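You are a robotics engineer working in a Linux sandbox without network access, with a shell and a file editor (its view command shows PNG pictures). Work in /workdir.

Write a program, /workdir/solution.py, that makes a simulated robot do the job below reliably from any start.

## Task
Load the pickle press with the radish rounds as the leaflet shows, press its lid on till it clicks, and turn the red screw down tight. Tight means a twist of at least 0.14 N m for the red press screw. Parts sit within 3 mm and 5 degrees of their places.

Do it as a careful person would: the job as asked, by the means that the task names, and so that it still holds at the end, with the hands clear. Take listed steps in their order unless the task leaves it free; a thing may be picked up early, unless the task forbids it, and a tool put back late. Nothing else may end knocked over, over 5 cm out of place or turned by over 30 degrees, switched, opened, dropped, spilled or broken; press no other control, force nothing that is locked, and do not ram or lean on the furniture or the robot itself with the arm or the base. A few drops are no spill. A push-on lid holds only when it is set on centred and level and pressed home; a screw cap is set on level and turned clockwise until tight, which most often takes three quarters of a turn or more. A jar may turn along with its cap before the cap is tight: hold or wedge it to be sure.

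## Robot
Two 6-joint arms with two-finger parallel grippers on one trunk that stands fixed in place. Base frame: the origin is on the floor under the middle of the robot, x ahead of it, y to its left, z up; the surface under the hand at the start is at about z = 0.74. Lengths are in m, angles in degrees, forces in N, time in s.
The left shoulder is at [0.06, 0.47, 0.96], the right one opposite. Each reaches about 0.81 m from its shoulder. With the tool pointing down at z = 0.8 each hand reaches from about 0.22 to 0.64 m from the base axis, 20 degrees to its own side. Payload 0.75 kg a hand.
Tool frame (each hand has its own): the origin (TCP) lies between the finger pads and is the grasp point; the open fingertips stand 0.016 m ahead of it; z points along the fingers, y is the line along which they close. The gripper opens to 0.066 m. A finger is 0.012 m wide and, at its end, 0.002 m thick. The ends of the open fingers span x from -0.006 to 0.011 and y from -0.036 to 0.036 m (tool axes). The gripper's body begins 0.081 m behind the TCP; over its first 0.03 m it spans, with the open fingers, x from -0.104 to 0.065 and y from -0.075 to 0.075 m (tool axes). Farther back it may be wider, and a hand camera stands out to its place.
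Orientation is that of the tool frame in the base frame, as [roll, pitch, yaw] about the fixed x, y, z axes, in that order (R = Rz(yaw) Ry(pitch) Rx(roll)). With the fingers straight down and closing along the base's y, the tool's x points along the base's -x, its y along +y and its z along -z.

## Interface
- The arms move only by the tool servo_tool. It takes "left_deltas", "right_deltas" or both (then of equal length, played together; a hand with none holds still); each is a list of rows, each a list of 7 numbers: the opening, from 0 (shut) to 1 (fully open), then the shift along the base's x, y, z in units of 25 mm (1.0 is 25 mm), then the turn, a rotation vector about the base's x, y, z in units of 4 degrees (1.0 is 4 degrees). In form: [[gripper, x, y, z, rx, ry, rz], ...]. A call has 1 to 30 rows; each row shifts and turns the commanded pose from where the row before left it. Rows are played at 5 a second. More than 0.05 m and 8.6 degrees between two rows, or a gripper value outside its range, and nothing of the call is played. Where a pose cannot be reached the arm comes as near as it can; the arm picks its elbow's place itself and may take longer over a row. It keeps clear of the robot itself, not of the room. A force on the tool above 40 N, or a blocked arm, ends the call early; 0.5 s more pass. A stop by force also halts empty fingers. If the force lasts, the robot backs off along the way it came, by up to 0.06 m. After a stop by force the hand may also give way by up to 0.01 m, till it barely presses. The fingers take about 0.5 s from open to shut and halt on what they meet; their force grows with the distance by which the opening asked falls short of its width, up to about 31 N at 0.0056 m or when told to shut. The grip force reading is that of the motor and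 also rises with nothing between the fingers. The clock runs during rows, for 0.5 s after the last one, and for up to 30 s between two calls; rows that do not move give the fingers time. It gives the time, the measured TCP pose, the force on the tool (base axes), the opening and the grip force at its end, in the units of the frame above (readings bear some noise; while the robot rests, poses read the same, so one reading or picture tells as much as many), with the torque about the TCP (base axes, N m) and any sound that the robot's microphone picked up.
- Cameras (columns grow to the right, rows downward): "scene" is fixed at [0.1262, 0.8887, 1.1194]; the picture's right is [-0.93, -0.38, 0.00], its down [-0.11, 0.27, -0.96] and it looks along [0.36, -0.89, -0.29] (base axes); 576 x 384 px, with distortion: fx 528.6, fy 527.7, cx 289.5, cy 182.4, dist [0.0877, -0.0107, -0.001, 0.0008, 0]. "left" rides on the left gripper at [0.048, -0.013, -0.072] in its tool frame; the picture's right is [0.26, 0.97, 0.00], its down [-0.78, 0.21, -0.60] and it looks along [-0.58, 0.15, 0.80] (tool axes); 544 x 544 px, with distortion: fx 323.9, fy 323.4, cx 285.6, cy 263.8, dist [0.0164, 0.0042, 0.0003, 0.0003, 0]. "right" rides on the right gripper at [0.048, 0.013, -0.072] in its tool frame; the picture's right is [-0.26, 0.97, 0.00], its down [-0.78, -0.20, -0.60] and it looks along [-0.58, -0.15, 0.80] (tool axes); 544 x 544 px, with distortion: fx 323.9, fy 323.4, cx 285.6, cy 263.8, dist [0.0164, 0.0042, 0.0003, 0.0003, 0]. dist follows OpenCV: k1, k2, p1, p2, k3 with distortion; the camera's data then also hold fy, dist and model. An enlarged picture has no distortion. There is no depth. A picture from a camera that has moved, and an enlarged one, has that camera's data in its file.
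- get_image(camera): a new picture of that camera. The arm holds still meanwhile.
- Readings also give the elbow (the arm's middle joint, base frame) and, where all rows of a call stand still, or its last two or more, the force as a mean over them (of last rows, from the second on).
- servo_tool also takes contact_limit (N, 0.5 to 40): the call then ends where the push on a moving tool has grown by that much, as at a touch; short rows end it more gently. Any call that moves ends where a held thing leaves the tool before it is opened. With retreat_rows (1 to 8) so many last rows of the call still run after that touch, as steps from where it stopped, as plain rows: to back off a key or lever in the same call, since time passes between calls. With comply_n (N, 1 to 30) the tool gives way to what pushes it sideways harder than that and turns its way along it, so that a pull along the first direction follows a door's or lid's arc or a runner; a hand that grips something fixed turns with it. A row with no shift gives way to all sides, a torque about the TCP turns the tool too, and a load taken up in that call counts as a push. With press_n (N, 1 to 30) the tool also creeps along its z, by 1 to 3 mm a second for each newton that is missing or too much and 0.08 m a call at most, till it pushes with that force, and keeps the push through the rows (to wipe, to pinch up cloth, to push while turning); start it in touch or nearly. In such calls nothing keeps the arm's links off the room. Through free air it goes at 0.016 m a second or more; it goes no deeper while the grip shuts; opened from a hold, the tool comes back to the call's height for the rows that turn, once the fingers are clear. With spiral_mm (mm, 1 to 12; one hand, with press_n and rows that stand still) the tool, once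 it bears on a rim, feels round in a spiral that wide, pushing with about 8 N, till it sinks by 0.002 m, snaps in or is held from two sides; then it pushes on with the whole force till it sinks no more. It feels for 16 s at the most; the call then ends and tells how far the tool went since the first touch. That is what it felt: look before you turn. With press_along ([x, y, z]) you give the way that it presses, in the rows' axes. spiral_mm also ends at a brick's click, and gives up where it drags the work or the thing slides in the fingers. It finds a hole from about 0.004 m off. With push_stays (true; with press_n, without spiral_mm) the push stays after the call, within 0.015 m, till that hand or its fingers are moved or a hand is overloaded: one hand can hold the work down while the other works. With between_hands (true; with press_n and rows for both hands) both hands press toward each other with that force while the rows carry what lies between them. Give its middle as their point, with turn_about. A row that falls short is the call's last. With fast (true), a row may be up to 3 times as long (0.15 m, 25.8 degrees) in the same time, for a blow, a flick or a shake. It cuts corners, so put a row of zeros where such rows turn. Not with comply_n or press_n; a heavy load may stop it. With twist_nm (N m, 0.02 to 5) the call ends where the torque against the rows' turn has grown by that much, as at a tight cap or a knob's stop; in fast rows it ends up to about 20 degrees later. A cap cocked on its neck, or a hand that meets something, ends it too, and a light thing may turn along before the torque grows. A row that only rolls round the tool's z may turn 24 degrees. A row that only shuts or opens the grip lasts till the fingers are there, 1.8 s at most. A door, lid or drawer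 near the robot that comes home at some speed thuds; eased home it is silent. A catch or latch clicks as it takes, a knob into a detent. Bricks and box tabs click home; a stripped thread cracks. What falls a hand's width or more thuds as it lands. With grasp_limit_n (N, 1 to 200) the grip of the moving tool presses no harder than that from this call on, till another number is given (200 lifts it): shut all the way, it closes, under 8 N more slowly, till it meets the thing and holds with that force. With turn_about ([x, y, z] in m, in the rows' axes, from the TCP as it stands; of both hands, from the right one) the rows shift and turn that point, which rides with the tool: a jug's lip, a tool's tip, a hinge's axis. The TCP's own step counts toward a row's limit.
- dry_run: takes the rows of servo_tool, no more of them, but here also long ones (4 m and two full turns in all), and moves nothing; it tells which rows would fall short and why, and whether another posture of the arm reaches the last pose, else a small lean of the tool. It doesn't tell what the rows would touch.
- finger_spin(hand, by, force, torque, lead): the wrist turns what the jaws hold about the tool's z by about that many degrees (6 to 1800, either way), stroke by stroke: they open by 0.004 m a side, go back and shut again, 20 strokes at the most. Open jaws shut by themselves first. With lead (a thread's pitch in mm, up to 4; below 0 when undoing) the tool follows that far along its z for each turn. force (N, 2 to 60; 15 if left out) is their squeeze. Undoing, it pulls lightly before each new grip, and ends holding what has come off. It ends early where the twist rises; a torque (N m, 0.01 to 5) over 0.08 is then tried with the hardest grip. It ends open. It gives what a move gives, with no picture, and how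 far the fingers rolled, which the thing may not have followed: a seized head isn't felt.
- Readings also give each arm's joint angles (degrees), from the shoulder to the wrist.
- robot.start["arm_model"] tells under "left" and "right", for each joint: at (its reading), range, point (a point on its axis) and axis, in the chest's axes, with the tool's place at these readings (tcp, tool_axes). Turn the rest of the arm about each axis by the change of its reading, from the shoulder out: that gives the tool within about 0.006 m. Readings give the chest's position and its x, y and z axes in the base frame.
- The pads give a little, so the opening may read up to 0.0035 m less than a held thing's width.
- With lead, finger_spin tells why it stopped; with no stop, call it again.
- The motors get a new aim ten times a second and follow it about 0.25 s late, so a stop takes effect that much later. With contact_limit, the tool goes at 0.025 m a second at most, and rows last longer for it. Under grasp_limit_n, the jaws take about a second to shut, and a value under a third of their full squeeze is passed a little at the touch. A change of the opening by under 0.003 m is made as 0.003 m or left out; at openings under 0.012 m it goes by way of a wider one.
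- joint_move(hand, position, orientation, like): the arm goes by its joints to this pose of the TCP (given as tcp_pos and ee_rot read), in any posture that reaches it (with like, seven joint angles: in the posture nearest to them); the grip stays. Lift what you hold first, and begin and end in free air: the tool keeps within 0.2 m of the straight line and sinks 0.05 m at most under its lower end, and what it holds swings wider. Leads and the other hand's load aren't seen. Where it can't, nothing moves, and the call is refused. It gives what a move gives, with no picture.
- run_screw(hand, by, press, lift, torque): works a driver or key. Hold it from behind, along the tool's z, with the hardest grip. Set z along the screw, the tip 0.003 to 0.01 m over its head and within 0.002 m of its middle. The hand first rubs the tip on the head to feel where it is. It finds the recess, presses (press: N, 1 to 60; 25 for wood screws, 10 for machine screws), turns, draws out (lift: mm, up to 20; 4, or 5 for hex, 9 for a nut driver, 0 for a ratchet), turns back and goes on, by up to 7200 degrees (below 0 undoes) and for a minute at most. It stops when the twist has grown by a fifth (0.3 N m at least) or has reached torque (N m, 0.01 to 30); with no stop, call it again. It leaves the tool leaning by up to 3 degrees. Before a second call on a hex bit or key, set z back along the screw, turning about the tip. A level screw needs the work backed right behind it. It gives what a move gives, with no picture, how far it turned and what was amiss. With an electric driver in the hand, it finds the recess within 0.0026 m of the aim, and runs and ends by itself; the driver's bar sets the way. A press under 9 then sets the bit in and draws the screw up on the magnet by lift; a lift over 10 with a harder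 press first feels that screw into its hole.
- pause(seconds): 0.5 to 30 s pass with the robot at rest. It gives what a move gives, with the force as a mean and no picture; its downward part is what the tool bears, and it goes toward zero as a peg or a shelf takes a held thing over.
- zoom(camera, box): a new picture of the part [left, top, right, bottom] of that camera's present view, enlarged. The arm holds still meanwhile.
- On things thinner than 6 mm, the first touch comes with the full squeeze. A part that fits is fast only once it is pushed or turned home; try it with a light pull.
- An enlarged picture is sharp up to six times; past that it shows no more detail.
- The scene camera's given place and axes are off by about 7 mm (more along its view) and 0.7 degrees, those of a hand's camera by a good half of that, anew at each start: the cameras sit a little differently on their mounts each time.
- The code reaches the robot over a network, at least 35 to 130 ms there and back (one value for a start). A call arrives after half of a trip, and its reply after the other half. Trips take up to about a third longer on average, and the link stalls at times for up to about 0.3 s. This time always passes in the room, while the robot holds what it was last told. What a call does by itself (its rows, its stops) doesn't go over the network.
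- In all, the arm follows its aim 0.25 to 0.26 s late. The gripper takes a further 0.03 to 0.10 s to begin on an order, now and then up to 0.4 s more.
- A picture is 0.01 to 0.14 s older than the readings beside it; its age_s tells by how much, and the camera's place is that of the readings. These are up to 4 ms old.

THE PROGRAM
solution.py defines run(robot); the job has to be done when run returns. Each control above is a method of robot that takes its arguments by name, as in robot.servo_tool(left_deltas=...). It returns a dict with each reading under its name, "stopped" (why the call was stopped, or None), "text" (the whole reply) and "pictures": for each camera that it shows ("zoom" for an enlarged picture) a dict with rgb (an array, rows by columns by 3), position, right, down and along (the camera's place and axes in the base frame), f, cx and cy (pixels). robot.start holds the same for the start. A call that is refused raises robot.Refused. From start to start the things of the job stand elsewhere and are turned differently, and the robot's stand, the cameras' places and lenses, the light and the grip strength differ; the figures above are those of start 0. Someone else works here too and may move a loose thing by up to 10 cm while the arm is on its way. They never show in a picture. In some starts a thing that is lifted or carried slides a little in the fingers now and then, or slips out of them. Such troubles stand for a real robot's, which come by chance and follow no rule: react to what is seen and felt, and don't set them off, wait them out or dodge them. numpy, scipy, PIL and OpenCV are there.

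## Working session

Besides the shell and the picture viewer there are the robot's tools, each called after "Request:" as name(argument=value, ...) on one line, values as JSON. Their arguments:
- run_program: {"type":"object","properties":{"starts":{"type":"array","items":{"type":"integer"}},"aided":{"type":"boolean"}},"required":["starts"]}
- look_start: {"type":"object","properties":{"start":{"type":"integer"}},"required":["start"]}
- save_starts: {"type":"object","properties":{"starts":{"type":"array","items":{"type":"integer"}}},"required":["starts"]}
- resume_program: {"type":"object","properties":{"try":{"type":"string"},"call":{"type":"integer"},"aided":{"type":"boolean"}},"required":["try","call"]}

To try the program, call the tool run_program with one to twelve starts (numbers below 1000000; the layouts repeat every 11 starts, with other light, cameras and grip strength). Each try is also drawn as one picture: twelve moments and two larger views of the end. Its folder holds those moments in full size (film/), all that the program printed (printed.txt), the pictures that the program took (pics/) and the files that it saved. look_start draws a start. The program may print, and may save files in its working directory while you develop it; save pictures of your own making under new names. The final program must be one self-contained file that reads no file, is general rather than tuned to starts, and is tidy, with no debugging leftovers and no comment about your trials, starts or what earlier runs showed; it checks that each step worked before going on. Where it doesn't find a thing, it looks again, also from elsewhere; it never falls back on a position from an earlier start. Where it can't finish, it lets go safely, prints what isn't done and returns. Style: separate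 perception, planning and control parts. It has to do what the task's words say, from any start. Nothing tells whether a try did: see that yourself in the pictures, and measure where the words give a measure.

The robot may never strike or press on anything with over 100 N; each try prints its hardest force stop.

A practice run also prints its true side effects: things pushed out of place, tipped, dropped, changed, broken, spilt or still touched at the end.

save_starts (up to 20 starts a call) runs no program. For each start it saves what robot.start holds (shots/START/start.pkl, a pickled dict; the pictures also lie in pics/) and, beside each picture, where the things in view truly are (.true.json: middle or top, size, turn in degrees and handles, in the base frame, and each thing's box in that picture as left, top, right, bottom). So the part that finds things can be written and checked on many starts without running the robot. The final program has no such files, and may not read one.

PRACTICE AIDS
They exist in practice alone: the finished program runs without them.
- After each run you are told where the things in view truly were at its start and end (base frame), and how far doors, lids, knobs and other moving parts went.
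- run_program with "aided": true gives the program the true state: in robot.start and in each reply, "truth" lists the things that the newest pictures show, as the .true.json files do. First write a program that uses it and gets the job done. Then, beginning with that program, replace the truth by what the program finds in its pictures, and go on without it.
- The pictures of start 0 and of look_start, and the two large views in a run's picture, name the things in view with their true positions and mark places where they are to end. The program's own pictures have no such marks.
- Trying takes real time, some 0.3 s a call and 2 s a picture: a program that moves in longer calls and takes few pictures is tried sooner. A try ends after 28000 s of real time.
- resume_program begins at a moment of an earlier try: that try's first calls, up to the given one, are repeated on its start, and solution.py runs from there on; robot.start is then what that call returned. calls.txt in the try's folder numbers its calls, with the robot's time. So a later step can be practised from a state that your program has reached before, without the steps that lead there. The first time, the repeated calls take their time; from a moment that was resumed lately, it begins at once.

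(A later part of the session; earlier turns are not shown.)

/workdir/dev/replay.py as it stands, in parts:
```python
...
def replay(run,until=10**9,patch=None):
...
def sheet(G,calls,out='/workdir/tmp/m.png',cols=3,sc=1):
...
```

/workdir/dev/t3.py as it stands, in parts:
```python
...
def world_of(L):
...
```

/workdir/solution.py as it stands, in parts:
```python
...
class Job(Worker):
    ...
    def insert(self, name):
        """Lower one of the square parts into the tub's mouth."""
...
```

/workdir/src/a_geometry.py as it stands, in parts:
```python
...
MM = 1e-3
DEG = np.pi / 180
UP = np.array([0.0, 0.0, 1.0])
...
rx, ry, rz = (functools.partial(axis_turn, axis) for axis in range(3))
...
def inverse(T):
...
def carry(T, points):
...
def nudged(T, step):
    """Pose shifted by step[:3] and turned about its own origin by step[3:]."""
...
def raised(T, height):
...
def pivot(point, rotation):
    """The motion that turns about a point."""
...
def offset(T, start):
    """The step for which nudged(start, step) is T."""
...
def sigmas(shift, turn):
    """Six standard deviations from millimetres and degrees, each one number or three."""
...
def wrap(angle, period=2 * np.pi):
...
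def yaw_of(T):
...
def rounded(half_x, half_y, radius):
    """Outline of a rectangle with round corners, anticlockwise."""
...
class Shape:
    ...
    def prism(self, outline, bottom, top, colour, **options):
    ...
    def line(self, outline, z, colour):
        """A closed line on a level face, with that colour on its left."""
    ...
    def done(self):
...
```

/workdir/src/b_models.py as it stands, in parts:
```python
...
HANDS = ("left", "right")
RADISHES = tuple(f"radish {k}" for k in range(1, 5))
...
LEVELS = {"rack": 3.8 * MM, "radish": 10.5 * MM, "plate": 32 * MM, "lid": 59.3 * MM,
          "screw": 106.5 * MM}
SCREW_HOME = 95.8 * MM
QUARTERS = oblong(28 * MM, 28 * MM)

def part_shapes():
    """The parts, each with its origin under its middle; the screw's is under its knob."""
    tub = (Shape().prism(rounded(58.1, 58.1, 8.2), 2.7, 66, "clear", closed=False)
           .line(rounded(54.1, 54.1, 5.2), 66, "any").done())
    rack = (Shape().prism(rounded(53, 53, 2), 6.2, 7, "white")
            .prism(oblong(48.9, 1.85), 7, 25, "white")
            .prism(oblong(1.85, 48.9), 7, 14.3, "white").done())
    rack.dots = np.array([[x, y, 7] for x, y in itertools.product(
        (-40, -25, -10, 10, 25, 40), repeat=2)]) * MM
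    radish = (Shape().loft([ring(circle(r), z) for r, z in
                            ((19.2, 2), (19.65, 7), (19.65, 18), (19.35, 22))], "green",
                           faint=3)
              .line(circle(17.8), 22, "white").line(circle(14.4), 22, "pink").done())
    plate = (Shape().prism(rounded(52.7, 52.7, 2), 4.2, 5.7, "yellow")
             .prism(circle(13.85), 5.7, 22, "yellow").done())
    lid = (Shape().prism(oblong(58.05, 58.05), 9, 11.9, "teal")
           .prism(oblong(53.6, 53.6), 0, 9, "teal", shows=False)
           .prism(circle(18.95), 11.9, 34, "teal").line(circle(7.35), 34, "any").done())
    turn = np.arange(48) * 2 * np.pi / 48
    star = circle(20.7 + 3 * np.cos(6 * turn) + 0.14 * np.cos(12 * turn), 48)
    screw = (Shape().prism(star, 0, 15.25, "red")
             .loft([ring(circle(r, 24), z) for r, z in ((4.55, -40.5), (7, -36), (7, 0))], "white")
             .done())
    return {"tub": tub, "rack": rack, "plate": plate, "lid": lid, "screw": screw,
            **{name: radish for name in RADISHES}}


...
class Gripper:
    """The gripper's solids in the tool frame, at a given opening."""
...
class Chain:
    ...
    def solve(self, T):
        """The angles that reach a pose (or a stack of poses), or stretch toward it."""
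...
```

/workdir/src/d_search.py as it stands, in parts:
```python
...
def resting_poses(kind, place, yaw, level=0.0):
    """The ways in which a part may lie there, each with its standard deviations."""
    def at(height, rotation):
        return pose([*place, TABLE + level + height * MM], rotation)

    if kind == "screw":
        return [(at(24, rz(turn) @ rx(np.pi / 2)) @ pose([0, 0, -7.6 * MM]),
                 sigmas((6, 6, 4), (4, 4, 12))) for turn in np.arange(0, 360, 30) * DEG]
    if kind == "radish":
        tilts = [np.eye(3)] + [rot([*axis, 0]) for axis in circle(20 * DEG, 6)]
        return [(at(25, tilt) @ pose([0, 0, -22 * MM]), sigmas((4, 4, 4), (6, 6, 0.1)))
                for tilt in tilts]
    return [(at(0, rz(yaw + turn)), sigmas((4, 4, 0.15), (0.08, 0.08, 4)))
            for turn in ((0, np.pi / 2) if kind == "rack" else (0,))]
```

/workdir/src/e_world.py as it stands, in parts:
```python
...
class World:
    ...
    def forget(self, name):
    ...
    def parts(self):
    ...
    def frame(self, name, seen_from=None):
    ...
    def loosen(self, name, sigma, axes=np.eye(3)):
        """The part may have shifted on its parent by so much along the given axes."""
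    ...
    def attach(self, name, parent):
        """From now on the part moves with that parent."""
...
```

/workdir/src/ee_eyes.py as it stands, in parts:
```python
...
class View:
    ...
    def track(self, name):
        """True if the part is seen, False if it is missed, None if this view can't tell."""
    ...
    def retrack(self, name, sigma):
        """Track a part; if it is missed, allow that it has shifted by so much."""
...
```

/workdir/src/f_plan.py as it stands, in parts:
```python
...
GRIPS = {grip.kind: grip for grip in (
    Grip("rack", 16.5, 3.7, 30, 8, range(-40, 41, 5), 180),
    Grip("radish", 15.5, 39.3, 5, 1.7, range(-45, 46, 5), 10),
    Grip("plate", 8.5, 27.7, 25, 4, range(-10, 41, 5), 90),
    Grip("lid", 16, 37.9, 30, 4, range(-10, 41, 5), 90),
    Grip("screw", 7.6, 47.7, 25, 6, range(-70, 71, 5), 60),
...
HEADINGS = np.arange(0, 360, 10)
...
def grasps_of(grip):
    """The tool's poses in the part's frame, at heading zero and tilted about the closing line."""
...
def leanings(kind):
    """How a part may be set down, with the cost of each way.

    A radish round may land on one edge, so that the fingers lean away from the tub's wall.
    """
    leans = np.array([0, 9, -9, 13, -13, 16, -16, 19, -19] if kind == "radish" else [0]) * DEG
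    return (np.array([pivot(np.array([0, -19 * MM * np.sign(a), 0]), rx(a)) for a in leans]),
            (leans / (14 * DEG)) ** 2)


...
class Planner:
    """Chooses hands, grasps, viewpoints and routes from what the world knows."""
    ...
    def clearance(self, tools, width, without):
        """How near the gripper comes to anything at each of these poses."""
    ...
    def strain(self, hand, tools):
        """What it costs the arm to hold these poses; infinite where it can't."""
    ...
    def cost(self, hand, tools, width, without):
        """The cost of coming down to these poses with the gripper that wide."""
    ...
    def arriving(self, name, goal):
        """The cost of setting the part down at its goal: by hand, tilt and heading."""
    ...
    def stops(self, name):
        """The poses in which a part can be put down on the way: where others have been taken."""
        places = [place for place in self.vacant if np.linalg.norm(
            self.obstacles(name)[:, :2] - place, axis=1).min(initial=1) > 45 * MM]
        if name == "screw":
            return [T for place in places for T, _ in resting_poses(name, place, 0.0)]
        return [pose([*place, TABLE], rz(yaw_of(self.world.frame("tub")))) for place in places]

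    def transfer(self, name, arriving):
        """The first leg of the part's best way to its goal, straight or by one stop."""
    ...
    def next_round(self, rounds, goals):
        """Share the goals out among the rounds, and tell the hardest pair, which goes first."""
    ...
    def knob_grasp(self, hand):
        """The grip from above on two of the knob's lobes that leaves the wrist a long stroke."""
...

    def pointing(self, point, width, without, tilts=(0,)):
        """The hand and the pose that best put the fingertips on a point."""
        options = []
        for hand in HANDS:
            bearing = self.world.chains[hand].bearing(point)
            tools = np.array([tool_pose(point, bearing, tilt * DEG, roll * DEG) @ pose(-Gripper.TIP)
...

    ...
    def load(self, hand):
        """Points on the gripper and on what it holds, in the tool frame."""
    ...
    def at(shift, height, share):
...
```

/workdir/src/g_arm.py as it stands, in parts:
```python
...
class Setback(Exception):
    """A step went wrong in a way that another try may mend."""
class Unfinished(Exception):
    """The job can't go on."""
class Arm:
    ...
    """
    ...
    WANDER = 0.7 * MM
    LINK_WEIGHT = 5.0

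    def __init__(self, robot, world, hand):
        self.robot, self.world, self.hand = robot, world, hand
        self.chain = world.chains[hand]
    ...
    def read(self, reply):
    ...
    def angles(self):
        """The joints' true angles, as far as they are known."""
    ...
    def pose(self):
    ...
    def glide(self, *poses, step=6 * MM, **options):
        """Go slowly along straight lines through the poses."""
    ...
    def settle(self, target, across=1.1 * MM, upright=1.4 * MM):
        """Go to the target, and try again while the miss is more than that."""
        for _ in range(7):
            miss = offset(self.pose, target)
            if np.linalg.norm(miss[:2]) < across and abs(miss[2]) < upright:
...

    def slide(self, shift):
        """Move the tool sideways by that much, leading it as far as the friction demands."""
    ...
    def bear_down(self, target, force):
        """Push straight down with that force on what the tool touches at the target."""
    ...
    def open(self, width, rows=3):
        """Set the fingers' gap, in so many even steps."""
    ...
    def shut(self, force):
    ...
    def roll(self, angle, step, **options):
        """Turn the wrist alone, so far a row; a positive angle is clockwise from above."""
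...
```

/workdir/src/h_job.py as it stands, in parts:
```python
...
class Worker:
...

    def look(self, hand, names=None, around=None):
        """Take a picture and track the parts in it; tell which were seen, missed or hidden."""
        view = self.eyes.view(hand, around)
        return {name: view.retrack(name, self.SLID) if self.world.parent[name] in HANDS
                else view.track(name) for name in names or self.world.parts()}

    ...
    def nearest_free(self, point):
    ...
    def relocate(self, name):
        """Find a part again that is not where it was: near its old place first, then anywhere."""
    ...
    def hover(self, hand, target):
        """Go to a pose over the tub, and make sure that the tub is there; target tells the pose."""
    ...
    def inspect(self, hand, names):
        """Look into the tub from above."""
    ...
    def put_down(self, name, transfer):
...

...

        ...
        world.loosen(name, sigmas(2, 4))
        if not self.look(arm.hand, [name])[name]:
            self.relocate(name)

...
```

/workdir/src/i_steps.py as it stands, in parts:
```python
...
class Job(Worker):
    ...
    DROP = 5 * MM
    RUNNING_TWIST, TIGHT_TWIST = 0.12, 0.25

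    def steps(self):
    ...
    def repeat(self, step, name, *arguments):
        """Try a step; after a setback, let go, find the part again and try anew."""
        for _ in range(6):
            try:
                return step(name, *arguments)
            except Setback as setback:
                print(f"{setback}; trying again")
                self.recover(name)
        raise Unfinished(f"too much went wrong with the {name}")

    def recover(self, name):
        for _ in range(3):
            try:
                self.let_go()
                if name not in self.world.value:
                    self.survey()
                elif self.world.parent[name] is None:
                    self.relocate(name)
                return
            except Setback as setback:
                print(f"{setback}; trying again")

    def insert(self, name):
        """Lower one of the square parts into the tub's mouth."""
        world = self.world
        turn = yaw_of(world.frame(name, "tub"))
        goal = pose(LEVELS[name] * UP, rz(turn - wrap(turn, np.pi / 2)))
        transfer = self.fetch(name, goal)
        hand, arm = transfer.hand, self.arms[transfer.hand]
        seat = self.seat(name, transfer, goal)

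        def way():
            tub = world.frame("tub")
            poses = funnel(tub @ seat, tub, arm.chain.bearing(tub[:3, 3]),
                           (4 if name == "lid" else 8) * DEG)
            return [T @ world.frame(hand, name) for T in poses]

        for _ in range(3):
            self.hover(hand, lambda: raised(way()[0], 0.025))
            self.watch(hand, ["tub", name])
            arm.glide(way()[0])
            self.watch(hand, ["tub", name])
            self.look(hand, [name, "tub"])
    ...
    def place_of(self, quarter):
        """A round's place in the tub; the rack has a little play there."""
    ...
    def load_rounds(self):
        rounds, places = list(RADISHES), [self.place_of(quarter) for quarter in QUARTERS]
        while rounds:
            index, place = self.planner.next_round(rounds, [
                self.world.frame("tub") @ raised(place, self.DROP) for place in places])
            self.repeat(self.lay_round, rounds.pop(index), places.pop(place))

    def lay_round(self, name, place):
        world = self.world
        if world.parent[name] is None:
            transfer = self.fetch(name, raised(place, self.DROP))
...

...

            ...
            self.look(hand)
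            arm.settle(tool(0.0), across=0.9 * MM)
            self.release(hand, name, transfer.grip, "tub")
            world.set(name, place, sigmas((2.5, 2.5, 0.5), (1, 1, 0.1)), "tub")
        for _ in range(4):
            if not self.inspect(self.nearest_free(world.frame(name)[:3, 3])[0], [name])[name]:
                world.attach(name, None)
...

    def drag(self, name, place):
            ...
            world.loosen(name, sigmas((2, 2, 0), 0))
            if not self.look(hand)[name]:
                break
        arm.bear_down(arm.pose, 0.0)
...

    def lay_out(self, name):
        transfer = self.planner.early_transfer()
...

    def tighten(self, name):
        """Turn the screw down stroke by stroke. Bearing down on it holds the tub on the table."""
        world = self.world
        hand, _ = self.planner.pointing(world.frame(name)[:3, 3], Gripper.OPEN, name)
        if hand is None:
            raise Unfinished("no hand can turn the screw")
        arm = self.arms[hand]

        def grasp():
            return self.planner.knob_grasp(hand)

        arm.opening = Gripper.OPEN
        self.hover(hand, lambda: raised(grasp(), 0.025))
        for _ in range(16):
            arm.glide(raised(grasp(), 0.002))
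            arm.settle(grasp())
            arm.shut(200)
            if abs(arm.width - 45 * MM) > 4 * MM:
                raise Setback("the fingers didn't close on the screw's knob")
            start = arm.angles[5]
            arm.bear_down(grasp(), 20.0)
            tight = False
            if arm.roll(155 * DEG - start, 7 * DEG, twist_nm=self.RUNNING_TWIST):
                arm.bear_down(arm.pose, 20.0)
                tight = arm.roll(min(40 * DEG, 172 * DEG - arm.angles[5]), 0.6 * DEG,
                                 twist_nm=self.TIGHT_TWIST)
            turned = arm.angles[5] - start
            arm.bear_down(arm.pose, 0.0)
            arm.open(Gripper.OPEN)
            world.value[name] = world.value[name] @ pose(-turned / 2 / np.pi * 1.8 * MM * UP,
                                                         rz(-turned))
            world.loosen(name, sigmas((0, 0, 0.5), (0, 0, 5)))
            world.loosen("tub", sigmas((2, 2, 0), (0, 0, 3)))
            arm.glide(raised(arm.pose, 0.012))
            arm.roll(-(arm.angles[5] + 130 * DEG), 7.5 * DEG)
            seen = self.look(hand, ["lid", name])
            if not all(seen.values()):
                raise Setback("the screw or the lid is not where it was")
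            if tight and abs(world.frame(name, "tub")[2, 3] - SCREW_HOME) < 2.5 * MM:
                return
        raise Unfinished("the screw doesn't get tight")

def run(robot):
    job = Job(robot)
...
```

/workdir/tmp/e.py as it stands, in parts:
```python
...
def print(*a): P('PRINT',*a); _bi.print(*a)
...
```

```bash
cd /workdir && export OMP_NUM_THREADS=1 && sed -n 1,30p dev/t3.py; cat > dev/t7.py <<'EOF'
exec(open('/workdir/dev/t3.py').read().split("if __name__=='__main__':\n  for L")[0])
g=GRIPS['radish']
for L in (0,1,3,5,7,8,9,10):
    w=world_of(L); pl=Planner(w); tub=w.frame('tub')
    w.value['rack']=tub@pose(LEVELS['rack']*UP)
    for n,q in zip(RADISHES,QUARTERS): w.value[n]=tub@pose([*q,LEVELS['radish']])
    for n,q in zip(RADISHES,QUARTERS):
        out=[]
        for gap,dz in ((1.7,0),(3,0),(3,2)):
            tools=raised(w.frame(n),dz*MM)@pose(rotation=rz(HEADINGS*DEG))@grasps_of(g)[:,None]
            best=(np.inf,)
            for h in HANDS:
                c=pl.cost(h,tools,(g.width+2*gap)*MM,n)
                if np.isfinite(c.min()) and c.min()<best[0]:
                    i,j=np.unravel_index(c.argmin(),c.shape)
                    best=(c.min(),h[0],g.tilts[i],HEADINGS[j],pl.clearance(tools[i,j][None],(g.width+2*gap)*MM,n)[0]/MM)
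            out.append('none' if len(best)==1 else '%.1f %s t%d h%d room %.1f'%best)
        print(L,np.sign(tub[:2,:2]@q),' | '.join(out))
EOF
python3 dev/t7.py
```

```text
exec(open('/workdir/dev/t1.py').read().split("if __name__")[0])
st=loadlog('runs/006_start0')[0]
def world_of(L):
    w=World(chains_of(st)); k=0
    for h in HANDS: w.width[h]=.066; w.set(camera_of(h),pose([.048,0,-.072]),sigmas(1,1),h)
    seen=set()
    for t in truth(L):
        kind=KIND.get(t['name'])
        if not kind or any(np.linalg.norm(np.array(t['centre'])-c)<.015 for c in seen): continue
        seen.add(tuple(t['centre'])); n=kind
        if kind=='radish': n=RADISHES[k]; k+=1
        R=rz(t['yaw']*DEG)@(rx(np.pi/2) if kind=='screw' else np.eye(3))
        w.set(n,pose(t['centre'],R)@pose([0,0,-{'tub':33,'rack':12.5,'plate':11,'lid':17,'radish':11,'screw':-12.6}[kind]*MM]),sigmas(1,1))
    return w
if __name__=='__main__':
  for L in range(11):
    w=world_of(L); pl=Planner(w); tub=w.frame('tub'); line=f'{L}: '; t0=time.time()
    def d(t): return f'{t.cost:.1f}{t.hand[0]}{np.arccos(-t.grasp[2,2])/DEG:.0f}{"*"*(t.stop is not None)}'
    def tr(n,g): return d(pl.transfer(n,pl.arriving(n,g)))
    turn=yaw_of(w.frame('rack','tub')); g=tub@pose(LEVELS['rack']*UP,rz(turn-wrap(turn,np.pi/2)))
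    line+='rack '+tr('rack',g); pl.vacant.append(w.frame('rack')[:2,3]); w.value['rack']=g
    for n,q in zip(RADISHES,QUARTERS[[0,2,1,3]]):
        g=tub@pose([*q,LEVELS['radish']+.005]); line+=' | '+tr(n,g); w.value[n]=raised(g,-.005)
    for n in ('plate','lid','screw'):
        g=tub@pose(LEVELS[n]*UP+(.01*UP if n=='screw' else 0)); line+=f' | {n} '+tr(n,g); pl.vacant.append(w.frame(n)[:2,3]); w.value[n]=g
    print(line,'%.1fs'%(time.time()-t0))
0 [ 1. -1.] none | none | none
0 [1. 1.] none | none | none
0 [-1.  1.] none | none | none
0 [-1. -1.] none | none | none
1 [ 1. -1.] none | none | none
1 [1. 1.] none | none | none
1 [-1.  1.] none | none | none
1 [-1. -1.] none | none | none
3 [ 1. -1.] none | none | none
3 [1. 1.] none | none | none
3 [-1.  1.] none | none | none
3 [-1. -1.] none | none | none
5 [ 1. -1.] none | none | none
5 [1. 1.] none | none | none
5 [-1.  1.] none | none | none
5 [-1. -1.] none | none | none
7 [1. 1.] none | none | none
7 [-1.  1.] none | none | none
7 [-1. -1.] none | none | none
7 [ 1. -1.] none | none | none
8 [ 1. -1.] none | none | none
8 [1. 1.] none | none | none
8 [-1.  1.] none | none | none
8 [-1. -1.] none | none | none
9 [ 1. -1.] none | none | none
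9 [1. 1.] none | none | none
9 [-1.  1.] none | none | none
9 [-1. -1.] none | none | none
10 [ 1. -1.] none | none | none
10 [1. 1.] none | none | none
10 [-1.  1.] none | none | none
10 [-1. -1.] none | none | none
```

```bash
cd /workdir && export OMP_NUM_THREADS=1 && cat > dev/t8.py <<'EOF'
exec(open('/workdir/dev/t3.py').read().split("if __name__=='__main__':\n  for L")[0])
g=GRIPS['radish']
w=world_of(0); pl=Planner(w); tub=w.value['tub']=pose([.44,.08,.74])
for n in ('plate','lid','screw'): w.forget(n)
w.value['rack']=tub@pose(LEVELS['rack']*UP)
for n,q in zip(RADISHES,QUARTERS): w.value[n]=tub@pose([*q,LEVELS['radish']])
n=RADISHES[0]
for dz in (0,3):
  tools=raised(w.frame(n),dz*MM)@pose(rotation=rz(np.arange(0,360,5)*DEG))@grasps_of(g)[:,None]
  room=pl.clearance(tools.reshape(-1,4,4),(g.width+4)*MM,n).reshape(tools.shape[:2])/MM
  for i,t in enumerate(g.tilts): print(dz,t,5*room[i].argmax(),room[i].max().round(1),end=' | ')
  print()
EOF
python3 dev/t8.py
```

```text
0 -45 0 -37.5 | 0 -40 0 -23.5 | 0 -35 190 -9.5 | 0 -30 225 1.1 | 0 -25 225 -0.4 | 0 -20 225 -1.6 | 0 -15 225 -3.5 | 0 -10 225 -5.5 | 0 -5 0 -5.3 | 0 0 0 -5.0 | 0 5 0 -5.0 | 0 10 40 -5.6 | 0 15 45 -5.0 | 0 20 45 -3.0 | 0 25 45 -1.6 | 0 30 45 -0.4 | 0 35 45 0.7 | 0 40 20 -8.0 | 0 45 45 -11.5 | 
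3 -45 0 -34.5 | 3 -40 0 -20.5 | 3 -35 200 -6.5 | 3 -30 225 1.8 | 3 -25 225 0.0 | 3 -20 225 -1.8 | 3 -15 225 -2.7 | 3 -10 225 -4.4 | 3 -5 0 -5.0 | 3 0 0 -5.0 | 3 5 0 -5.0 | 3 10 0 -5.0 | 3 15 45 -3.9 | 3 20 45 -2.8 | 3 25 45 -1.3 | 3 30 45 0.6 | 3 35 45 2.0 | 3 40 25 -5.0 | 3 45 45 -11.3 | 
```

```bash
cd /workdir && export OMP_NUM_THREADS=1 && grep "bear\|RES" runs/028_start5/out.txt | cut -c1-100 | head -16; python3 - <<'EOF'
import pickle,numpy as np
L=pickle.load(open('/workdir/runs/028_start5/log.pkl','rb'))
prev=None
for e in L[1:]:
    a=e['args']; h='right'
    if 'right_deltas' in a and (283<e['n']<320 or e['n']>385): 
        d=np.array(a[h+'_deltas']); p=np.array(e[h+'_tcp_pos'])*1000
        print(e['n'],len(d),np.round(d[:,1:4].sum(0)*25,1),np.round(p,1),None if prev is None else np.round(p-prev,1),e[h+'_ee_rot'],e[h+'_force']); prev=p
EOF
```

```text
[271]   bear 4 None [-0.3, 1.5, 0.4] [-0.1  0.1 -0.1]
RES radish 1 right 4 (3, 0) hand [2.63 0.03] [ 1.52 -0.75] 4 [1.7, 3.6, 1.1] radish,rack,tub [ 1.8 -
[288]   bear 6 None [1.1, 1.0, 4.0] [-0.9 -1.  -0.1]
RES radish 1 right 6 (-3, 0) hand [-3.47  1.3 ] [-3.97  1.12] 8 [7.5, 8.3, 3.7] radish,rack,tub [-5.
[309]   bear 6 None [-1.5, -1.7, 3.6] [-1.2 -0.5 -0.3]
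RES radish 2 right 6 (0, 3) hand [-0.13  3.42] [-0.22  4.13] 5 [1.2, 0.2, 3.5] radish,rack,tub [-4.5
[327]   bear 4 None [4.4, 4.6, 1.7] [-0.4 -0.4  0.1]
RES radish 2 right 4 (0, -3) hand [ 0.57 -2.76] [ 0.15 -3.45] 4 [-0.5, 0.4, 2.2] radish,rack,tub [ 0
[344]   bear 5 None [-3.4, -3.8, 2.5] [-0.8 -0.3 -0. ]
RES radish 3 right 5 (-2, 2) hand [-1.1   1.87] [-1.92  1.79] 8 [7.1, 7.5, 3.4] radish,rack,tub [ 0.
[365]   bear 5 None [-4.1, -4.7, 1.3] [-1.4 -0.7 -0.1]
RES radish 3 right 5 (2, -2) hand [ 2.01 -2.61] [ 1.09 -3.3 ] 4 [1.5, 0.6, 2.0] radish,rack,tub [-0.
[382]   bear 5 None [-9.0, -10.0, 4.2] [-1.4 -1.3 -0.7]
RES radish 4 right 5 (2, 2) hand [1.68 2.21] [0.75 1.53] 2 [2.4, 2.1, 3.9] radish,rack,tub [2.1 3.1 
[397]   bear 5 None [-0.3, -1.1, 2.8] [-1.1 -0.8 -0.3]
RES radish 4 right 5 (-2, -2) hand [-2.22 -1.39] [-2.53 -1.58] 1 [2.1, 0.9, 2.6] radish,rack,tub [-5
284 14 [ 15.4  34.9 -69.4] [424.5 -28.3 838.7] None [174.2, 7.3, -172.3] [4.4, 6.3, -0.5]
286 13 [  1.4   0.3 -44.3] [425.1 -30.  794.8] [  0.6  -1.7 -43.9] [174.2, 7.1, -172.1] [-1.9, -2.0, -1.4]
287 5 [-0.  -0.2 -6.2] [425.4 -31.  788.9] [ 0.3 -1.  -5.9] [174.5, 7.2, -171.8] [-4.2, -6.1, -0.9]
288 5 [ -4.1  -5.  -10.5] [424.5 -32.  788.8] [-0.9 -1.  -0.1] [174.8, 6.9, -171.8] [1.1, 1.0, 4.0]
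289 4 [-4.  -0.9 -0. ] [423.8 -32.9 788.5] [-0.7 -0.9 -0.3] [174.7, 6.9, -172.0] [2.4, 2.5, 3.3]
290 4 [-1.6  0.2  0. ] [422.6 -33.8 788.6] [-1.2 -0.9  0.1] [174.7, 6.8, -172.0] [1.3, 0.1, 4.6]
291 4 [-0.3  1.6  1.1] [420.  -32.1 788.7] [-2.6  1.7  0.1] [175.0, 6.8, -172.0] [3.6, 4.2, 3.5]
292 4 [ 1.2 -0.8 -0.9] [419.6 -32.3 788.5] [-0.4 -0.2 -0.2] [175.1, 6.5, -171.7] [-6.3, -8.3, 3.7]
293 4 [0.5 0.9 0.1] [420.1 -31.1 788.6] [0.5 1.2 0.1] [175.2, 6.3, -171.7] [-0.7, -0.8, 5.0]
294 4 [ 1.  -0.7  0. ] [420.4 -31.  788.5] [ 0.3  0.1 -0.1] [175.2, 6.4, -171.7] [2.8, 3.4, 5.6]
295 4 [ 0.6 -0.6  0. ] [420.8 -30.8 788.6] [0.4 0.2 0.1] [175.1, 6.5, -171.7] [6.3, 6.6, 5.2]
296 4 [ 0.4 -0.8  0. ] [421.  -30.8 788.6] [0.2 0.  0. ] [175.0, 6.7, -171.7] [7.5, 8.3, 3.7]
297 5 [ 1.2  5.7 11.4] [420.5 -31.  789.1] [-0.5 -0.2  0.5] [175.1, 6.5, -171.7] [0.9, 0.2, -0.3]
298 14 [-1.5 -1.3 51. ] [419.9 -31.5 841.5] [-0.6 -0.5 52.4] [175.2, 6.3, -171.8] [-5.0, -5.6, -1.3]
299 13 [-10.  -33.8  68.8] [411.8 -62.  910.3] [ -8.1 -30.5  68.8] [-179.1, -8.3, -131.1] [-2.5, -3.2, -2.1]
302 4 [-1.9  0.4 -1.5] [410.5 -63.  906.6] [-1.3 -1.  -3.7] [-179.2, -8.6, -131.0] [-4.0, -3.6, -3.4]
305 15 [ 72.1  35.8 -67.7] [479.8 -29.2 838.4] [ 69.3  33.8 -68.2] [171.0, 11.0, -176.4] [0.3, 0.5, -1.0]
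307 13 [  0.4   1.5 -44.2] [479.8 -27.7 792.8] [  0.    1.5 -45.6] [170.7, 11.0, -176.4] [3.3, 3.0, -0.6]
308 5 [-0.6  0.  -5.3] [479.  -27.3 789.3] [-0.8  0.4 -3.5] [170.5, 10.8, -176.6] [2.2, 0.4, -0.2]
309 5 [ -4.5  -3.5 -11.5] [477.8 -27.8 789. ] [-1.2 -0.5 -0.3] [170.5, 10.5, -176.7] [-1.5, -1.7, 3.6]
310 4 [-1.3  2.6 -0.2] [477.4 -27.9 789. ] [-0.4 -0.1  0. ] [170.8, 10.0, -176.8] [-10.4, -11.7, 4.9]
311 5 [ 0.1  1.4 -0.1] [478.1 -26.3 788.9] [ 0.7  1.6 -0.1] [170.7, 9.9, -177.0] [-4.0, -4.9, 5.2]
312 4 [0.  1.1 0.1] [478.6 -25.1 789. ] [0.5 1.2 0.1] [170.6, 10.1, -177.2] [2.8, 0.7, 4.4]
313 4 [-0.5  0.2  0.4] [478.6 -24.9 789. ] [0.  0.2 0. ] [170.5, 10.2, -177.3] [7.7, 6.9, 3.8]
314 4 [-0.5  0.  -0.1] [477.6 -24.5 788.9] [-1.   0.4 -0.1] [170.6, 10.1, -177.1] [1.2, 0.2, 3.5]
315 5 [ 4.9  1.9 13.2] [477.5 -23.8 789.4] [-0.1  0.7  0.5] [170.5, 10.1, -177.1] [10.6, 11.1, -1.9]
316 14 [-1.1 -0.4 50.7] [477.  -23.6 840. ] [-0.5  0.2 50.6] [170.4, 10.0, -177.2] [4.7, 4.6, -2.3]
317 14 [-68.4 -40.9  67.1] [410.7 -62.3 912.5] [-66.3 -38.7  72.5] [-179.3, -8.1, -131.4] [-6.4, -7.2, -2.6]
386 14 [-2.4 -1.5 51.5] [474.7 -77.8 840.1] [ 64.  -15.5 -72.4] [-173.9, 4.0, -89.5] [0.7, -1.8, -2.5]
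387 13 [-67.1  15.2  69.1] [408.  -59.1 909.8] [-66.7  18.7  69.7] [-179.4, -8.5, -131.0] [-8.2, -9.2, -3.8]
390 4 [ 1.6 -2.5 -1.2] [410.9 -62.1 909.6] [ 2.9 -3.  -0.2] [-179.4, -8.5, -131.1] [-9.1, -10.2, -4.4]
393 14 [ 69.1 -11.4 -69.5] [477.6 -74.4 838.3] [ 66.7 -12.3 -71.3] [-168.9, 9.0, -88.5] [8.8, 7.9, -1.1]
395 13 [  0.1   0.7 -44.8] [476.4 -75.6 793.9] [ -1.2  -1.2 -44.4] [-169.1, 8.8, -88.1] [-1.2, -0.6, -0.7]
396 5 [ 0.3 -0.2 -5.9] [477.4 -75.5 789.6] [ 1.   0.1 -4.3] [-168.8, 8.9, -88.0] [0.0, -1.0, -0.1]
397 5 [-4.2 -2.4 -7.9] [476.3 -76.3 789.3] [-1.1 -0.8 -0.3] [-169.1, 8.5, -88.0] [-0.3, -1.1, 2.8]
398 4 [-3.2 -2.6 -0.3] [474.1 -77.7 789. ] [-2.2 -1.4 -0.3] [-169.3, 8.4, -88.1] [2.1, 0.9, 2.6]
399 5 [3.4 3.9 9.6] [473.8 -77.9 789.5] [-0.3 -0.2  0.5] [-169.4, 8.3, -88.1] [2.7, 0.9, -2.3]
400 14 [-1.3 -0.7 51.2] [472.6 -78.7 840. ] [-1.2 -0.8 50.5] [-169.7, 8.1, -88.4] [-3.7, -3.4, -2.0]
401 13 [-65.7  14.8  68.8] [409.8 -59.3 913.8] [-62.8  19.4  73.8] [-179.5, -7.8, -130.9] [7.7, 8.4, 2.2]
```

```bash
cd /workdir && export OMP_NUM_THREADS=1 && cp runs/027_start5/solution.py solution.py && cat > tmp/r.py <<'EOF'
import sys; sys.path.insert(0,'/workdir/dev')
from replay import *
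G=replay('runs/027_start5',258)
G['_fits'][:]=[f for f in G['_fits'] if 'radish' in f[2]]
sheet(G,[202,204,206,236,247,252])
print([l for l in G['_out'] if 'radish 1' in l][-30:])
EOF
python3 tmp/r.py | tr ',' '\n' | cut -c1-120 | tail -32
```

```text
 '    [230] right sees radish 1: True 86/92 s=2 [ 0.4 -0.3  0.1 -0.1 -0.  -0. ]'
 "[230]   inspect {'radish 1': True} [array([-28.4
  26.2
  10.3
   0.2
  -1.2
  -0. ])]"
 '[230] DRAG radish 1'
 '    [232] right sees radish 1: True 96/114 s=3 [-0.5 -0.1  0.3  0.   0.  -0. ]'
 '    [236] right sees radish 1: False 24/50 s=0 [ 0.5  0.3  0.4  0.1 -0.  -0. ]'
 '    [240] right sees radish 1: True 85/96 s=1 [-0.  -0.6  0.  -0.1  0.  -0. ]'
 '    [241] right sees radish 1: True 75/87 s=0 [ 0.1 -0.1  0.2 -0.  -0.  -0. ]'
 "[241]   inspect {'radish 1': True} [array([-28.8
  25.6
  10.3
   0.2
  -1.2
  -0. ])]"
 '[241] DRAG radish 1'
 '    [243] right sees radish 1: True 91/112 s=2 [-0.5 -0.1  0.1  0.  -0.  -0.1]'
 '    [247] right sees radish 1: False 35/61 s=11 [ 1.2 -0.   1.5  0.1 -0.  -0. ]'
 '    [251] right sees radish 1: True 82/87 s=1 [ 0.6  1.4  1.  -0.1 -0.   0. ]'
 '    [252] right sees radish 1: True 83/87 s=0 [ 0.  -0.1  0.1 -0.   0.   0. ]'
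 "[252]   inspect {'radish 1': True} [array([-27.8
  26.7
  10.2
   0.2
  -1.2
  -0. ])]"
 '[252] DRAG radish 1'
 '    [254] right sees radish 1: True 95/114 s=2 [-0.4 -0.1  0.3  0.  -0.  -0. ]'
 '    [258] right sees radish 1: False 23/49 s=1 [ 0.7  0.3  0.8  0.1 -0.  -0. ]']
```

View /workdir/tmp/m.png

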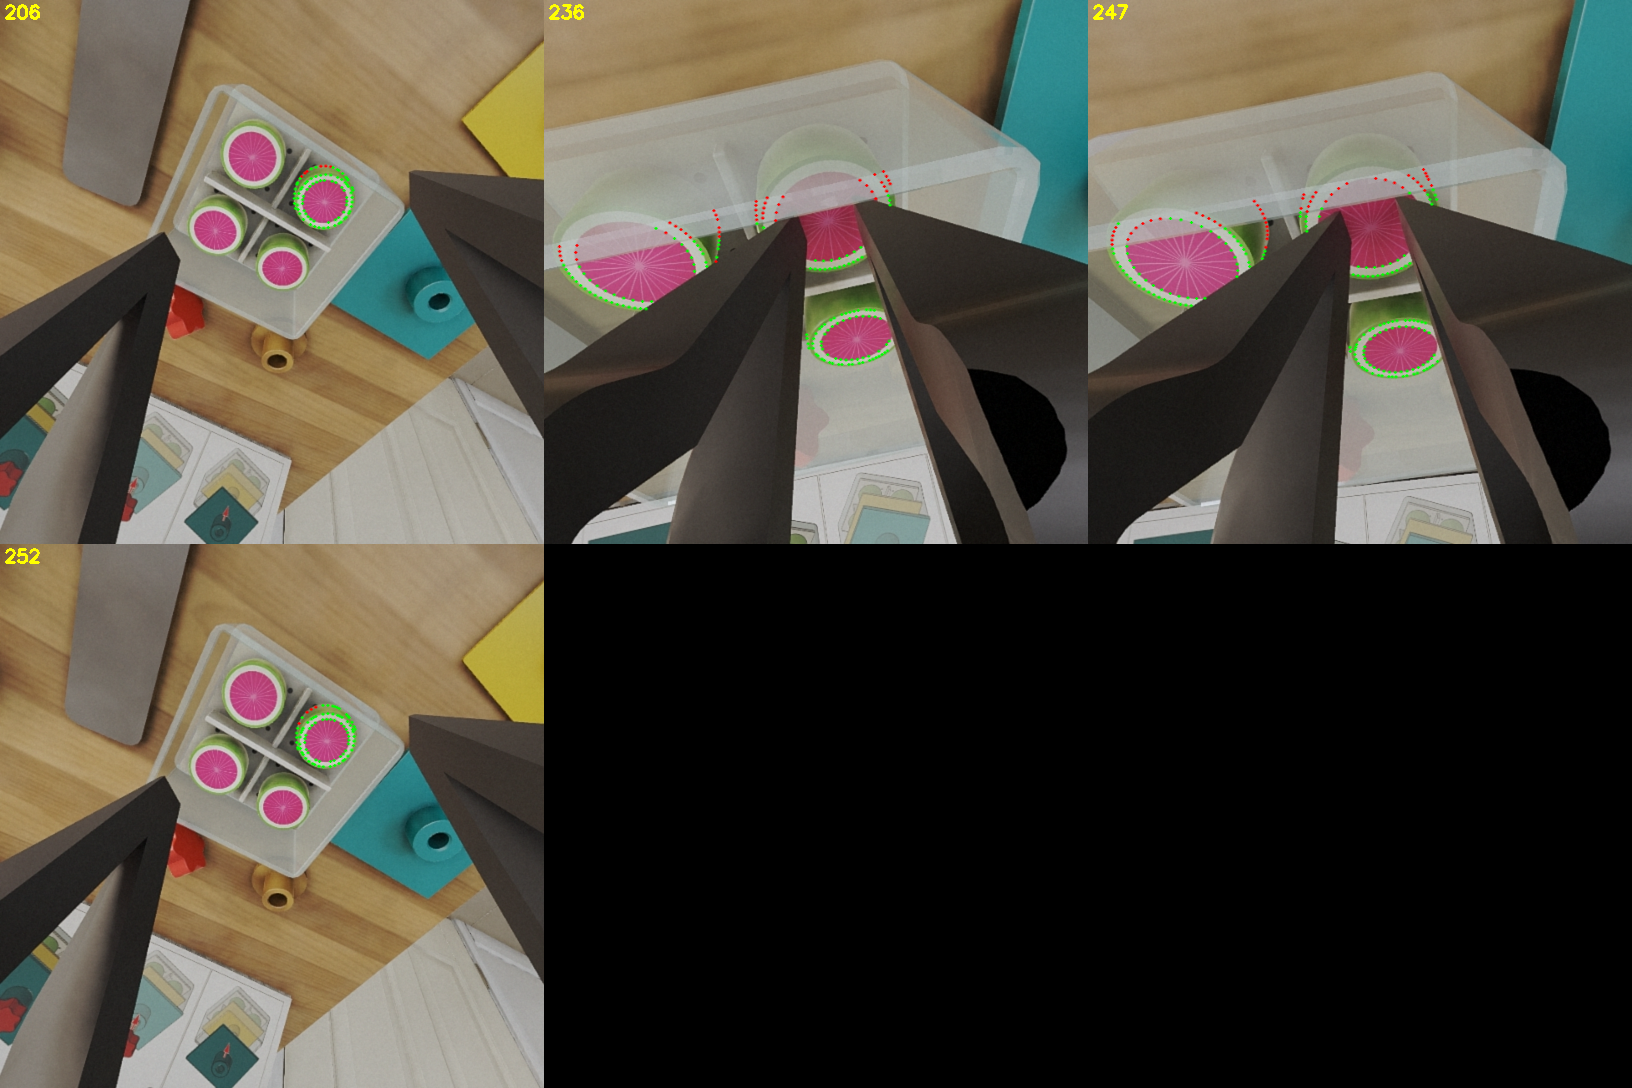

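```bash
cd /workdir && export OMP_NUM_THREADS=1 && python3 - <<'EOF'
def sub(p,a,b):
    s=open(p).read(); assert s.count(a)==1,(p,a,s.count(a)); open(p,'w').write(s.replace(a,b))
sub('src/b_models.py','''           .line(rounded(54.1, 54.1, 5.2), 66, "any").done())''','''           .prism(rounded(54.1, 54.1, 5.2), 4, 66, "clear", closed=False, shows=False)
           .line(rounded(54.1, 54.1, 5.2), 66, "any").done())''')
sub('src/d_search.py','''        return [(at(24, rz(turn) @ rx(np.pi / 2)) @ pose([0, 0, -7.6 * MM]),
                 sigmas((6, 6, 4), (4, 4, 12))) for turn in np.arange(0, 360, 30) * DEG]
''','''        level_and_tipped = [rz(turn * DEG) @ rx(slant * DEG)
                            for slant in (90, 69) for turn in range(0, 360, 30)]
        return [(at(22, R) @ pose([0, 0, -7.6 * MM]), sigmas((6, 6, 4), (4, 4, 12)))
                for R in level_and_tipped]
''')
sub('src/f_plan.py','''    leans = np.array([0, 9, -9, 13, -13, 16, -16, 19, -19] if kind == "radish" else [0]) * DEG
    return (np.array([pivot(np.array([0, -19 * MM * np.sign(a), 0]), rx(a)) for a in leans]),
            (leans / (14 * DEG)) ** 2)''','''    leans = np.array([0, 13, -13, 16, -16, 19, -19, 22, -22] if kind == "radish" else [0]) * DEG
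    middles = np.c_[0 * leans, -3 * np.sign(leans), 19 * np.abs(np.sin(leans)) + 12 * np.cos(leans)]
    return pose(middles * MM, rx(leans)) @ pose(-12 * MM * UP), (leans / (14 * DEG)) ** 2''')
sub('src/f_plan.py','''    A radish round may land on one edge, so that the fingers lean away from the tub's wall.
''','''    A radish round may land on one edge, so that the fingers lean away from the tub's wall.
    Its middle then swings about 3 mm toward the wall as it falls flat.
''')
sub('src/f_plan.py','''            return [T for place in places for T, _ in resting_poses(name, place, 0.0)]''','''            return [T for place in places for T, _ in resting_poses(name, place, 0.0)
                    if T[2, 2] > 0.1]''')
sub('src/g_arm.py','''        for _ in range(7):
            miss = offset(self.pose, target)''','''        for _ in range(10):
            miss = offset(self.pose, target)''')
sub('src/h_job.py','''    def look(self, hand, names=None, around=None):
        """Take a picture and track the parts in it; tell which were seen, missed or hidden."""
        view = self.eyes.view(hand, around)
        return {name: view.retrack(name, self.SLID) if self.world.parent[name] in HANDS
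                else view.track(name) for name in names or self.world.parts()}''','''    def look(self, hand, names=None, around=None, loose=None):
        """Take a picture and track the parts in it; tell which were seen, missed or hidden.

        A held part may have slid a little, and so may the loose one.
        """
        view = self.eyes.view(hand, around)
        return {name: view.retrack(name, self.SLID)
                if name == loose or self.world.parent[name] in HANDS else view.track(name)
                for name in names or self.world.parts()}''')
sub('src/h_job.py','''        if not self.look(hand)[name]:
            raise Setback(f"the {name} is not where it was")''','''        if not self.look(hand, loose=name)[name]:
            raise Setback(f"the {name} is not where it was")''')
sub('src/h_job.py','''        if not self.look(arm.hand, [name])[name]:
            self.relocate(name)''','''        if not self.look(arm.hand, [name], loose=name)[name]:
            self.relocate(name)''')
p='src/i_steps.py'; s=open(p).read()
a=s.index('        for _ in range(4):\n            if not self.inspect(self.nearest_free'); b=s.index('    def lay_out')
s=s[:a]+'''        for _ in range(6):
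            if not self.inspect(self.nearest_free(world.frame(name)[:3, 3])[0], [name])[name]:
                world.attach(name, None)
                raise Setback(f"the {name} doesn't lie flat in its quarter")
            if self.misplaced(name, quarter) < 2.4 * MM:
                return
            self.drag(name, self.place_of(quarter))
        raise Setback(f"the {name} is still off its place")

    def misplaced(self, name, quarter):
        """How far a round is from its place, measured from the tub or from the rack."""
        miss = self.world.frame(name, "tub")[:2, 3] - quarter
        return max(np.linalg.norm(miss), np.linalg.norm(miss - self.world.value["rack"][:2, 3]))

    def drag(self, name, place):
        """Slide a round to its place, with the fingertips resting on its top."""
        world, width = self.world, 14 * MM
        hand, tool = self.planner.pointing(carry(world.frame(name), 22 * MM * UP), width, name,
                                           tilts=range(0, 26, 5))
        if hand is None:
            raise Unfinished(f"no hand can straighten the {name}")
        arm, tool = self.arms[hand], inverse(world.frame("tub")) @ tool
        arm.opening = width
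        self.hover(hand, lambda: raised(world.frame("tub") @ tool, 0.05))
        arm.glide(raised(world.frame("tub") @ tool, 0.005))
        arm.glide(world.frame("tub") @ tool, free=False)
        arm.bear_down(arm.pose, 4.0)
        for _ in range(4):
            world.loosen(name, sigmas((2, 2, 0), 0))
            seen = self.look(hand)[name]
            miss = offset(world.frame("tub") @ place, world.frame(name))[:2]
            if np.linalg.norm(miss) < 0.9 * MM:
                break
            arm.slide(miss)
            world.value[name] = nudged(world.value[name],
                                       np.r_[miss @ world.frame("tub")[:2, :2], np.zeros(4)])
            if not seen:
                break
        arm.bear_down(arm.pose, 0.0)
        arm.glide(raised(arm.pose, 0.05))
        world.loosen(name, sigmas((1.5, 1.5, 0), 0))

'''+s[b:]
s=s.replace('''        rounds, places = list(RADISHES), [self.place_of(quarter) for quarter in QUARTERS]
        while rounds:
            index, place = self.planner.next_round(rounds, [
                self.world.frame("tub") @ raised(place, self.DROP) for place in places])
            self.repeat(self.lay_round, rounds.pop(index), places.pop(place))

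    def lay_round(self, name, place):
        world = self.world
''','''        rounds, quarters = list(RADISHES), list(QUARTERS)
        while rounds:
            index, quarter = self.planner.next_round(rounds, [
                self.world.frame("tub") @ raised(self.place_of(q), self.DROP) for q in quarters])
            self.repeat(self.lay_round, rounds.pop(index), quarters.pop(quarter))

    def lay_round(self, name, quarter):
        world, place = self.world, self.place_of(quarter)
''')
s=s.replace("across=0.9 * MM","across=0.8 * MM")
a=s.index('    def tighten('); b=s.index('def run(robot)')
s=s[:a]+'''    def tighten(self, name):
        """Turn the screw down stroke by stroke, looking at it and at the lid after each."""
        world = self.world
        hand = self.planner.turning_hand()
        if hand is None:
            raise Unfinished("no hand can turn the screw")
        arm = self.arms[hand]

        def grasp():
            return self.planner.knob_grasp(hand)

        arm.opening = Gripper.OPEN
        self.hover(hand, lambda: raised(grasp(), 0.025))
        for _ in range(16):
            arm.glide(raised(grasp(), 0.002))
            arm.settle(grasp())
            arm.shut(200)
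            if abs(arm.width - 45 * MM) > 4 * MM:
                raise Setback("the fingers didn't close on the screw's knob")
            start = arm.angles[5]
            tight = self.stroke(arm)
            turned = arm.angles[5] - start
            arm.bear_down(arm.pose, 0.0)
            arm.open(Gripper.OPEN)
            world.value[name] = world.value[name] @ pose(-turned / 2 / np.pi * PITCH * UP,
                                                         rz(-turned))
            world.loosen(name, sigmas((0, 0, 0.5), (0, 0, 5)))
            world.loosen("tub", sigmas((2, 2, 0), (0, 0, 3)))
            arm.glide(raised(arm.pose, 0.012))
            arm.roll(-(arm.angles[5] + 130 * DEG), 7.5 * DEG)
            if not all(self.look(hand, ["lid", name]).values()):
                raise Setback("the screw or the lid is not where it was")
            if tight and abs(world.frame(name, "tub")[2, 3] - SCREW_HOME) < 2.5 * MM:
                return
        raise Unfinished("the screw doesn't get tight")

    def stroke(self, arm):
        """Turn the gripped knob, fast while it runs free, else by small steps; True if tight.

        Bearing down on the knob keeps the tub from turning along.
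        """
        steps = 0
        while arm.angles[5] < 150 * DEG and steps < 60:
            if not arm.push:
                arm.bear_down(arm.pose, 22.0)
            for _ in range(4):
                arm.roll((self.TIGHT_TWIST + 0.08 - arm.twist) / arm.ROLL_STIFFNESS, 1.0 * DEG)
                if arm.twist > self.TIGHT_TWIST:
                    return True
            steps += 4
            if arm.twist < self.FREE_TWIST and steps < 12:
                arm.roll(155 * DEG - arm.angles[5], 7 * DEG, twist_nm=0.12)
        return False


'''+s[b:]
s=s.replace("    RUNNING_TWIST, TIGHT_TWIST = 0.12, 0.25\n","    # Readings of the wrist's torque (N m); its own friction makes up about 0.15 of them.\n    FREE_TWIST, TIGHT_TWIST = 0.22, 0.44\n")
open(p,'w').write(s)
sub('src/g_arm.py',"    LINK_WEIGHT = 5.0\n","    LINK_WEIGHT = 5.0\n    ROLL_STIFFNESS = 13.0\n")
sub('src/b_models.py',"SCREW_HOME = 95.8 * MM\n","SCREW_HOME, PITCH = 95.8 * MM, 1.8 * MM\n")
sub('src/f_plan.py','''    def pointing(''','''    def turning_hand(self):
        """The hand that stands best upright over the screw."""
        costs = {hand: self.strain(hand, self.knob_grasp(hand) @ pose(rotation=rz(130 * DEG)))
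                 for hand in HANDS}
        return min(costs, key=costs.get) if np.isfinite(min(costs.values())) else None

    def pointing(''')
sub('src/f_plan.py',"def pointing(self, point, width, without, tilts=(0,)):","def pointing(self, point, width, without, tilts):")
EOF
grep -n "pivot" src/*.py; cat > dev/t9.py <<'EOF'
exec(open('/workdir/dev/t3.py').read().split("if __name__=='__main__':\n  for L")[0])
for L in range(11):
    w=world_of(L); pl=Planner(w); tub=w.frame('tub'); line=f'{L}: '; t0=time.time()
    def d(t): return f'{t.cost:.1f}{t.hand[0]}{np.arccos(-t.grasp[2,2])/DEG:.0f}{"*"*(t.stop is not None)}'+(t.grip.kind if t.stop is not None else '')
    def tr(n,g): return d(pl.transfer(n,pl.arriving(n,g)))
    turn=yaw_of(w.frame('rack','tub')); g=tub@pose(LEVELS['rack']*UP,rz(turn-wrap(turn,np.pi/2)))
    line+='rack '+tr('rack',g); pl.vacant.append(w.frame('rack')[:2,3]); w.value['rack']=g
    for n,q in zip(RADISHES,QUARTERS[[0,2,1,3]]):
        g=tub@pose([*q,LEVELS['radish']+.005]); line+=' | '+tr(n,g); w.value[n]=raised(g,-.005)
    for n in ('plate','lid','screw'):
        g=tub@pose(LEVELS[n]*UP); line+=f' | {n} '+tr(n,g); pl.vacant.append(w.frame(n)[:2,3]); w.value[n]=g
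    h=pl.turning_hand()
    print(line,h,h and (w.chains[h].solve(pl.knob_grasp(h))/DEG).round(),'%.1fs'%(time.time()-t0))
EOF
python3 dev/t9.py
```

```text
src/a_geometry.py:66:def pivot(point, rotation):
0: rack 0.0l0 | 2.9l15 | 7.9l30*radish | 3.2l20 | 6.2r25*radish | plate 0.0l0 | lid 0.0l0 | screw 5.2l95*faces left [ -45.   45.   60.    0.   76. -105.] 9.2s
1: rack 0.0r0 | 3.5l30 | 2.6r0 | 2.8r5 | 3.5r15 | plate 0.4r15 | lid 0.9l20 | screw 5.5r80*faces right [  48.   53.   43.    0.   83. -128.] 9.0s
2: rack 0.0r5 | 3.3l25 | 2.6r0 | 2.8r5 | 3.4r10 | plate 0.2r10 | lid 1.0l20 | screw 3.4r50 right [  47.   55.   40.    0.   85. -139.] 7.0s
3: rack 0.0l0 | 2.9l15 | 3.0r10 | 3.5r25 | 3.3l10 | plate 0.1l0 | lid 0.0l5 | screw 6.1l80*faces left [ -48.   54.   41.   -0.   85. -110.] 7.1s
4: rack 0.0r0 | 3.3l25 | 2.6r0 | 2.8r5 | 6.6r20*radish | plate 0.7r20 | lid 1.0l25 | screw 3.4r50 right [  47.   52.   45.    0.   83. -133.] 5.8s
5: rack 0.0r0 | 3.5r20 | 2.6r0 | 3.3r20 | 3.3r10 | plate 0.1r5 | lid 1.1l25 | screw infl70 right [  47.   52.   45.    0.   83. -133.] 7.5s
6: rack 0.0r0 | 3.5r20 | 2.6r0 | 7.5r35*radish | 3.5r15 | plate 0.4r15 | lid 0.8l20 | screw 4.6r80*faces right [  48.   51.   47.    0.   82. -131.] 10.2s
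7: rack 0.0r0 | 2.7r5 | 2.8r0 | 3.5r25 | 2.7r0 | plate 0.1r5 | lid 1.7r30 | screw 5.1r50 right [  41.   51.   48.    0.   81. -103.] 6.3s
8: rack 0.0l5 | 2.7l5 | 3.2r10 | 3.6l25 | 5.5r15*radish | plate 0.1l5 | lid 0.1l5 | screw 3.5l55 left [ -46.   56.   38.   -0.   86. -106.] 6.3s
9: rack 0.0l0 | 2.7l5 | 2.6l0 | 3.2l20 | 5.1l30 | plate 0.1l5 | lid 0.0l0 | screw 6.5l105*faces left [ -39.   37.   74.    0.   69. -159.] 10.1s
10: rack 0.0l0 | 2.7l5 | 2.7l0 | 3.8l25 | 5.8r20*radish | plate 0.0l5 | lid 0.0l0 | screw 5.0l95*faces left [ -44.   44.   60.    0.   76. -104.] 7.1s
```

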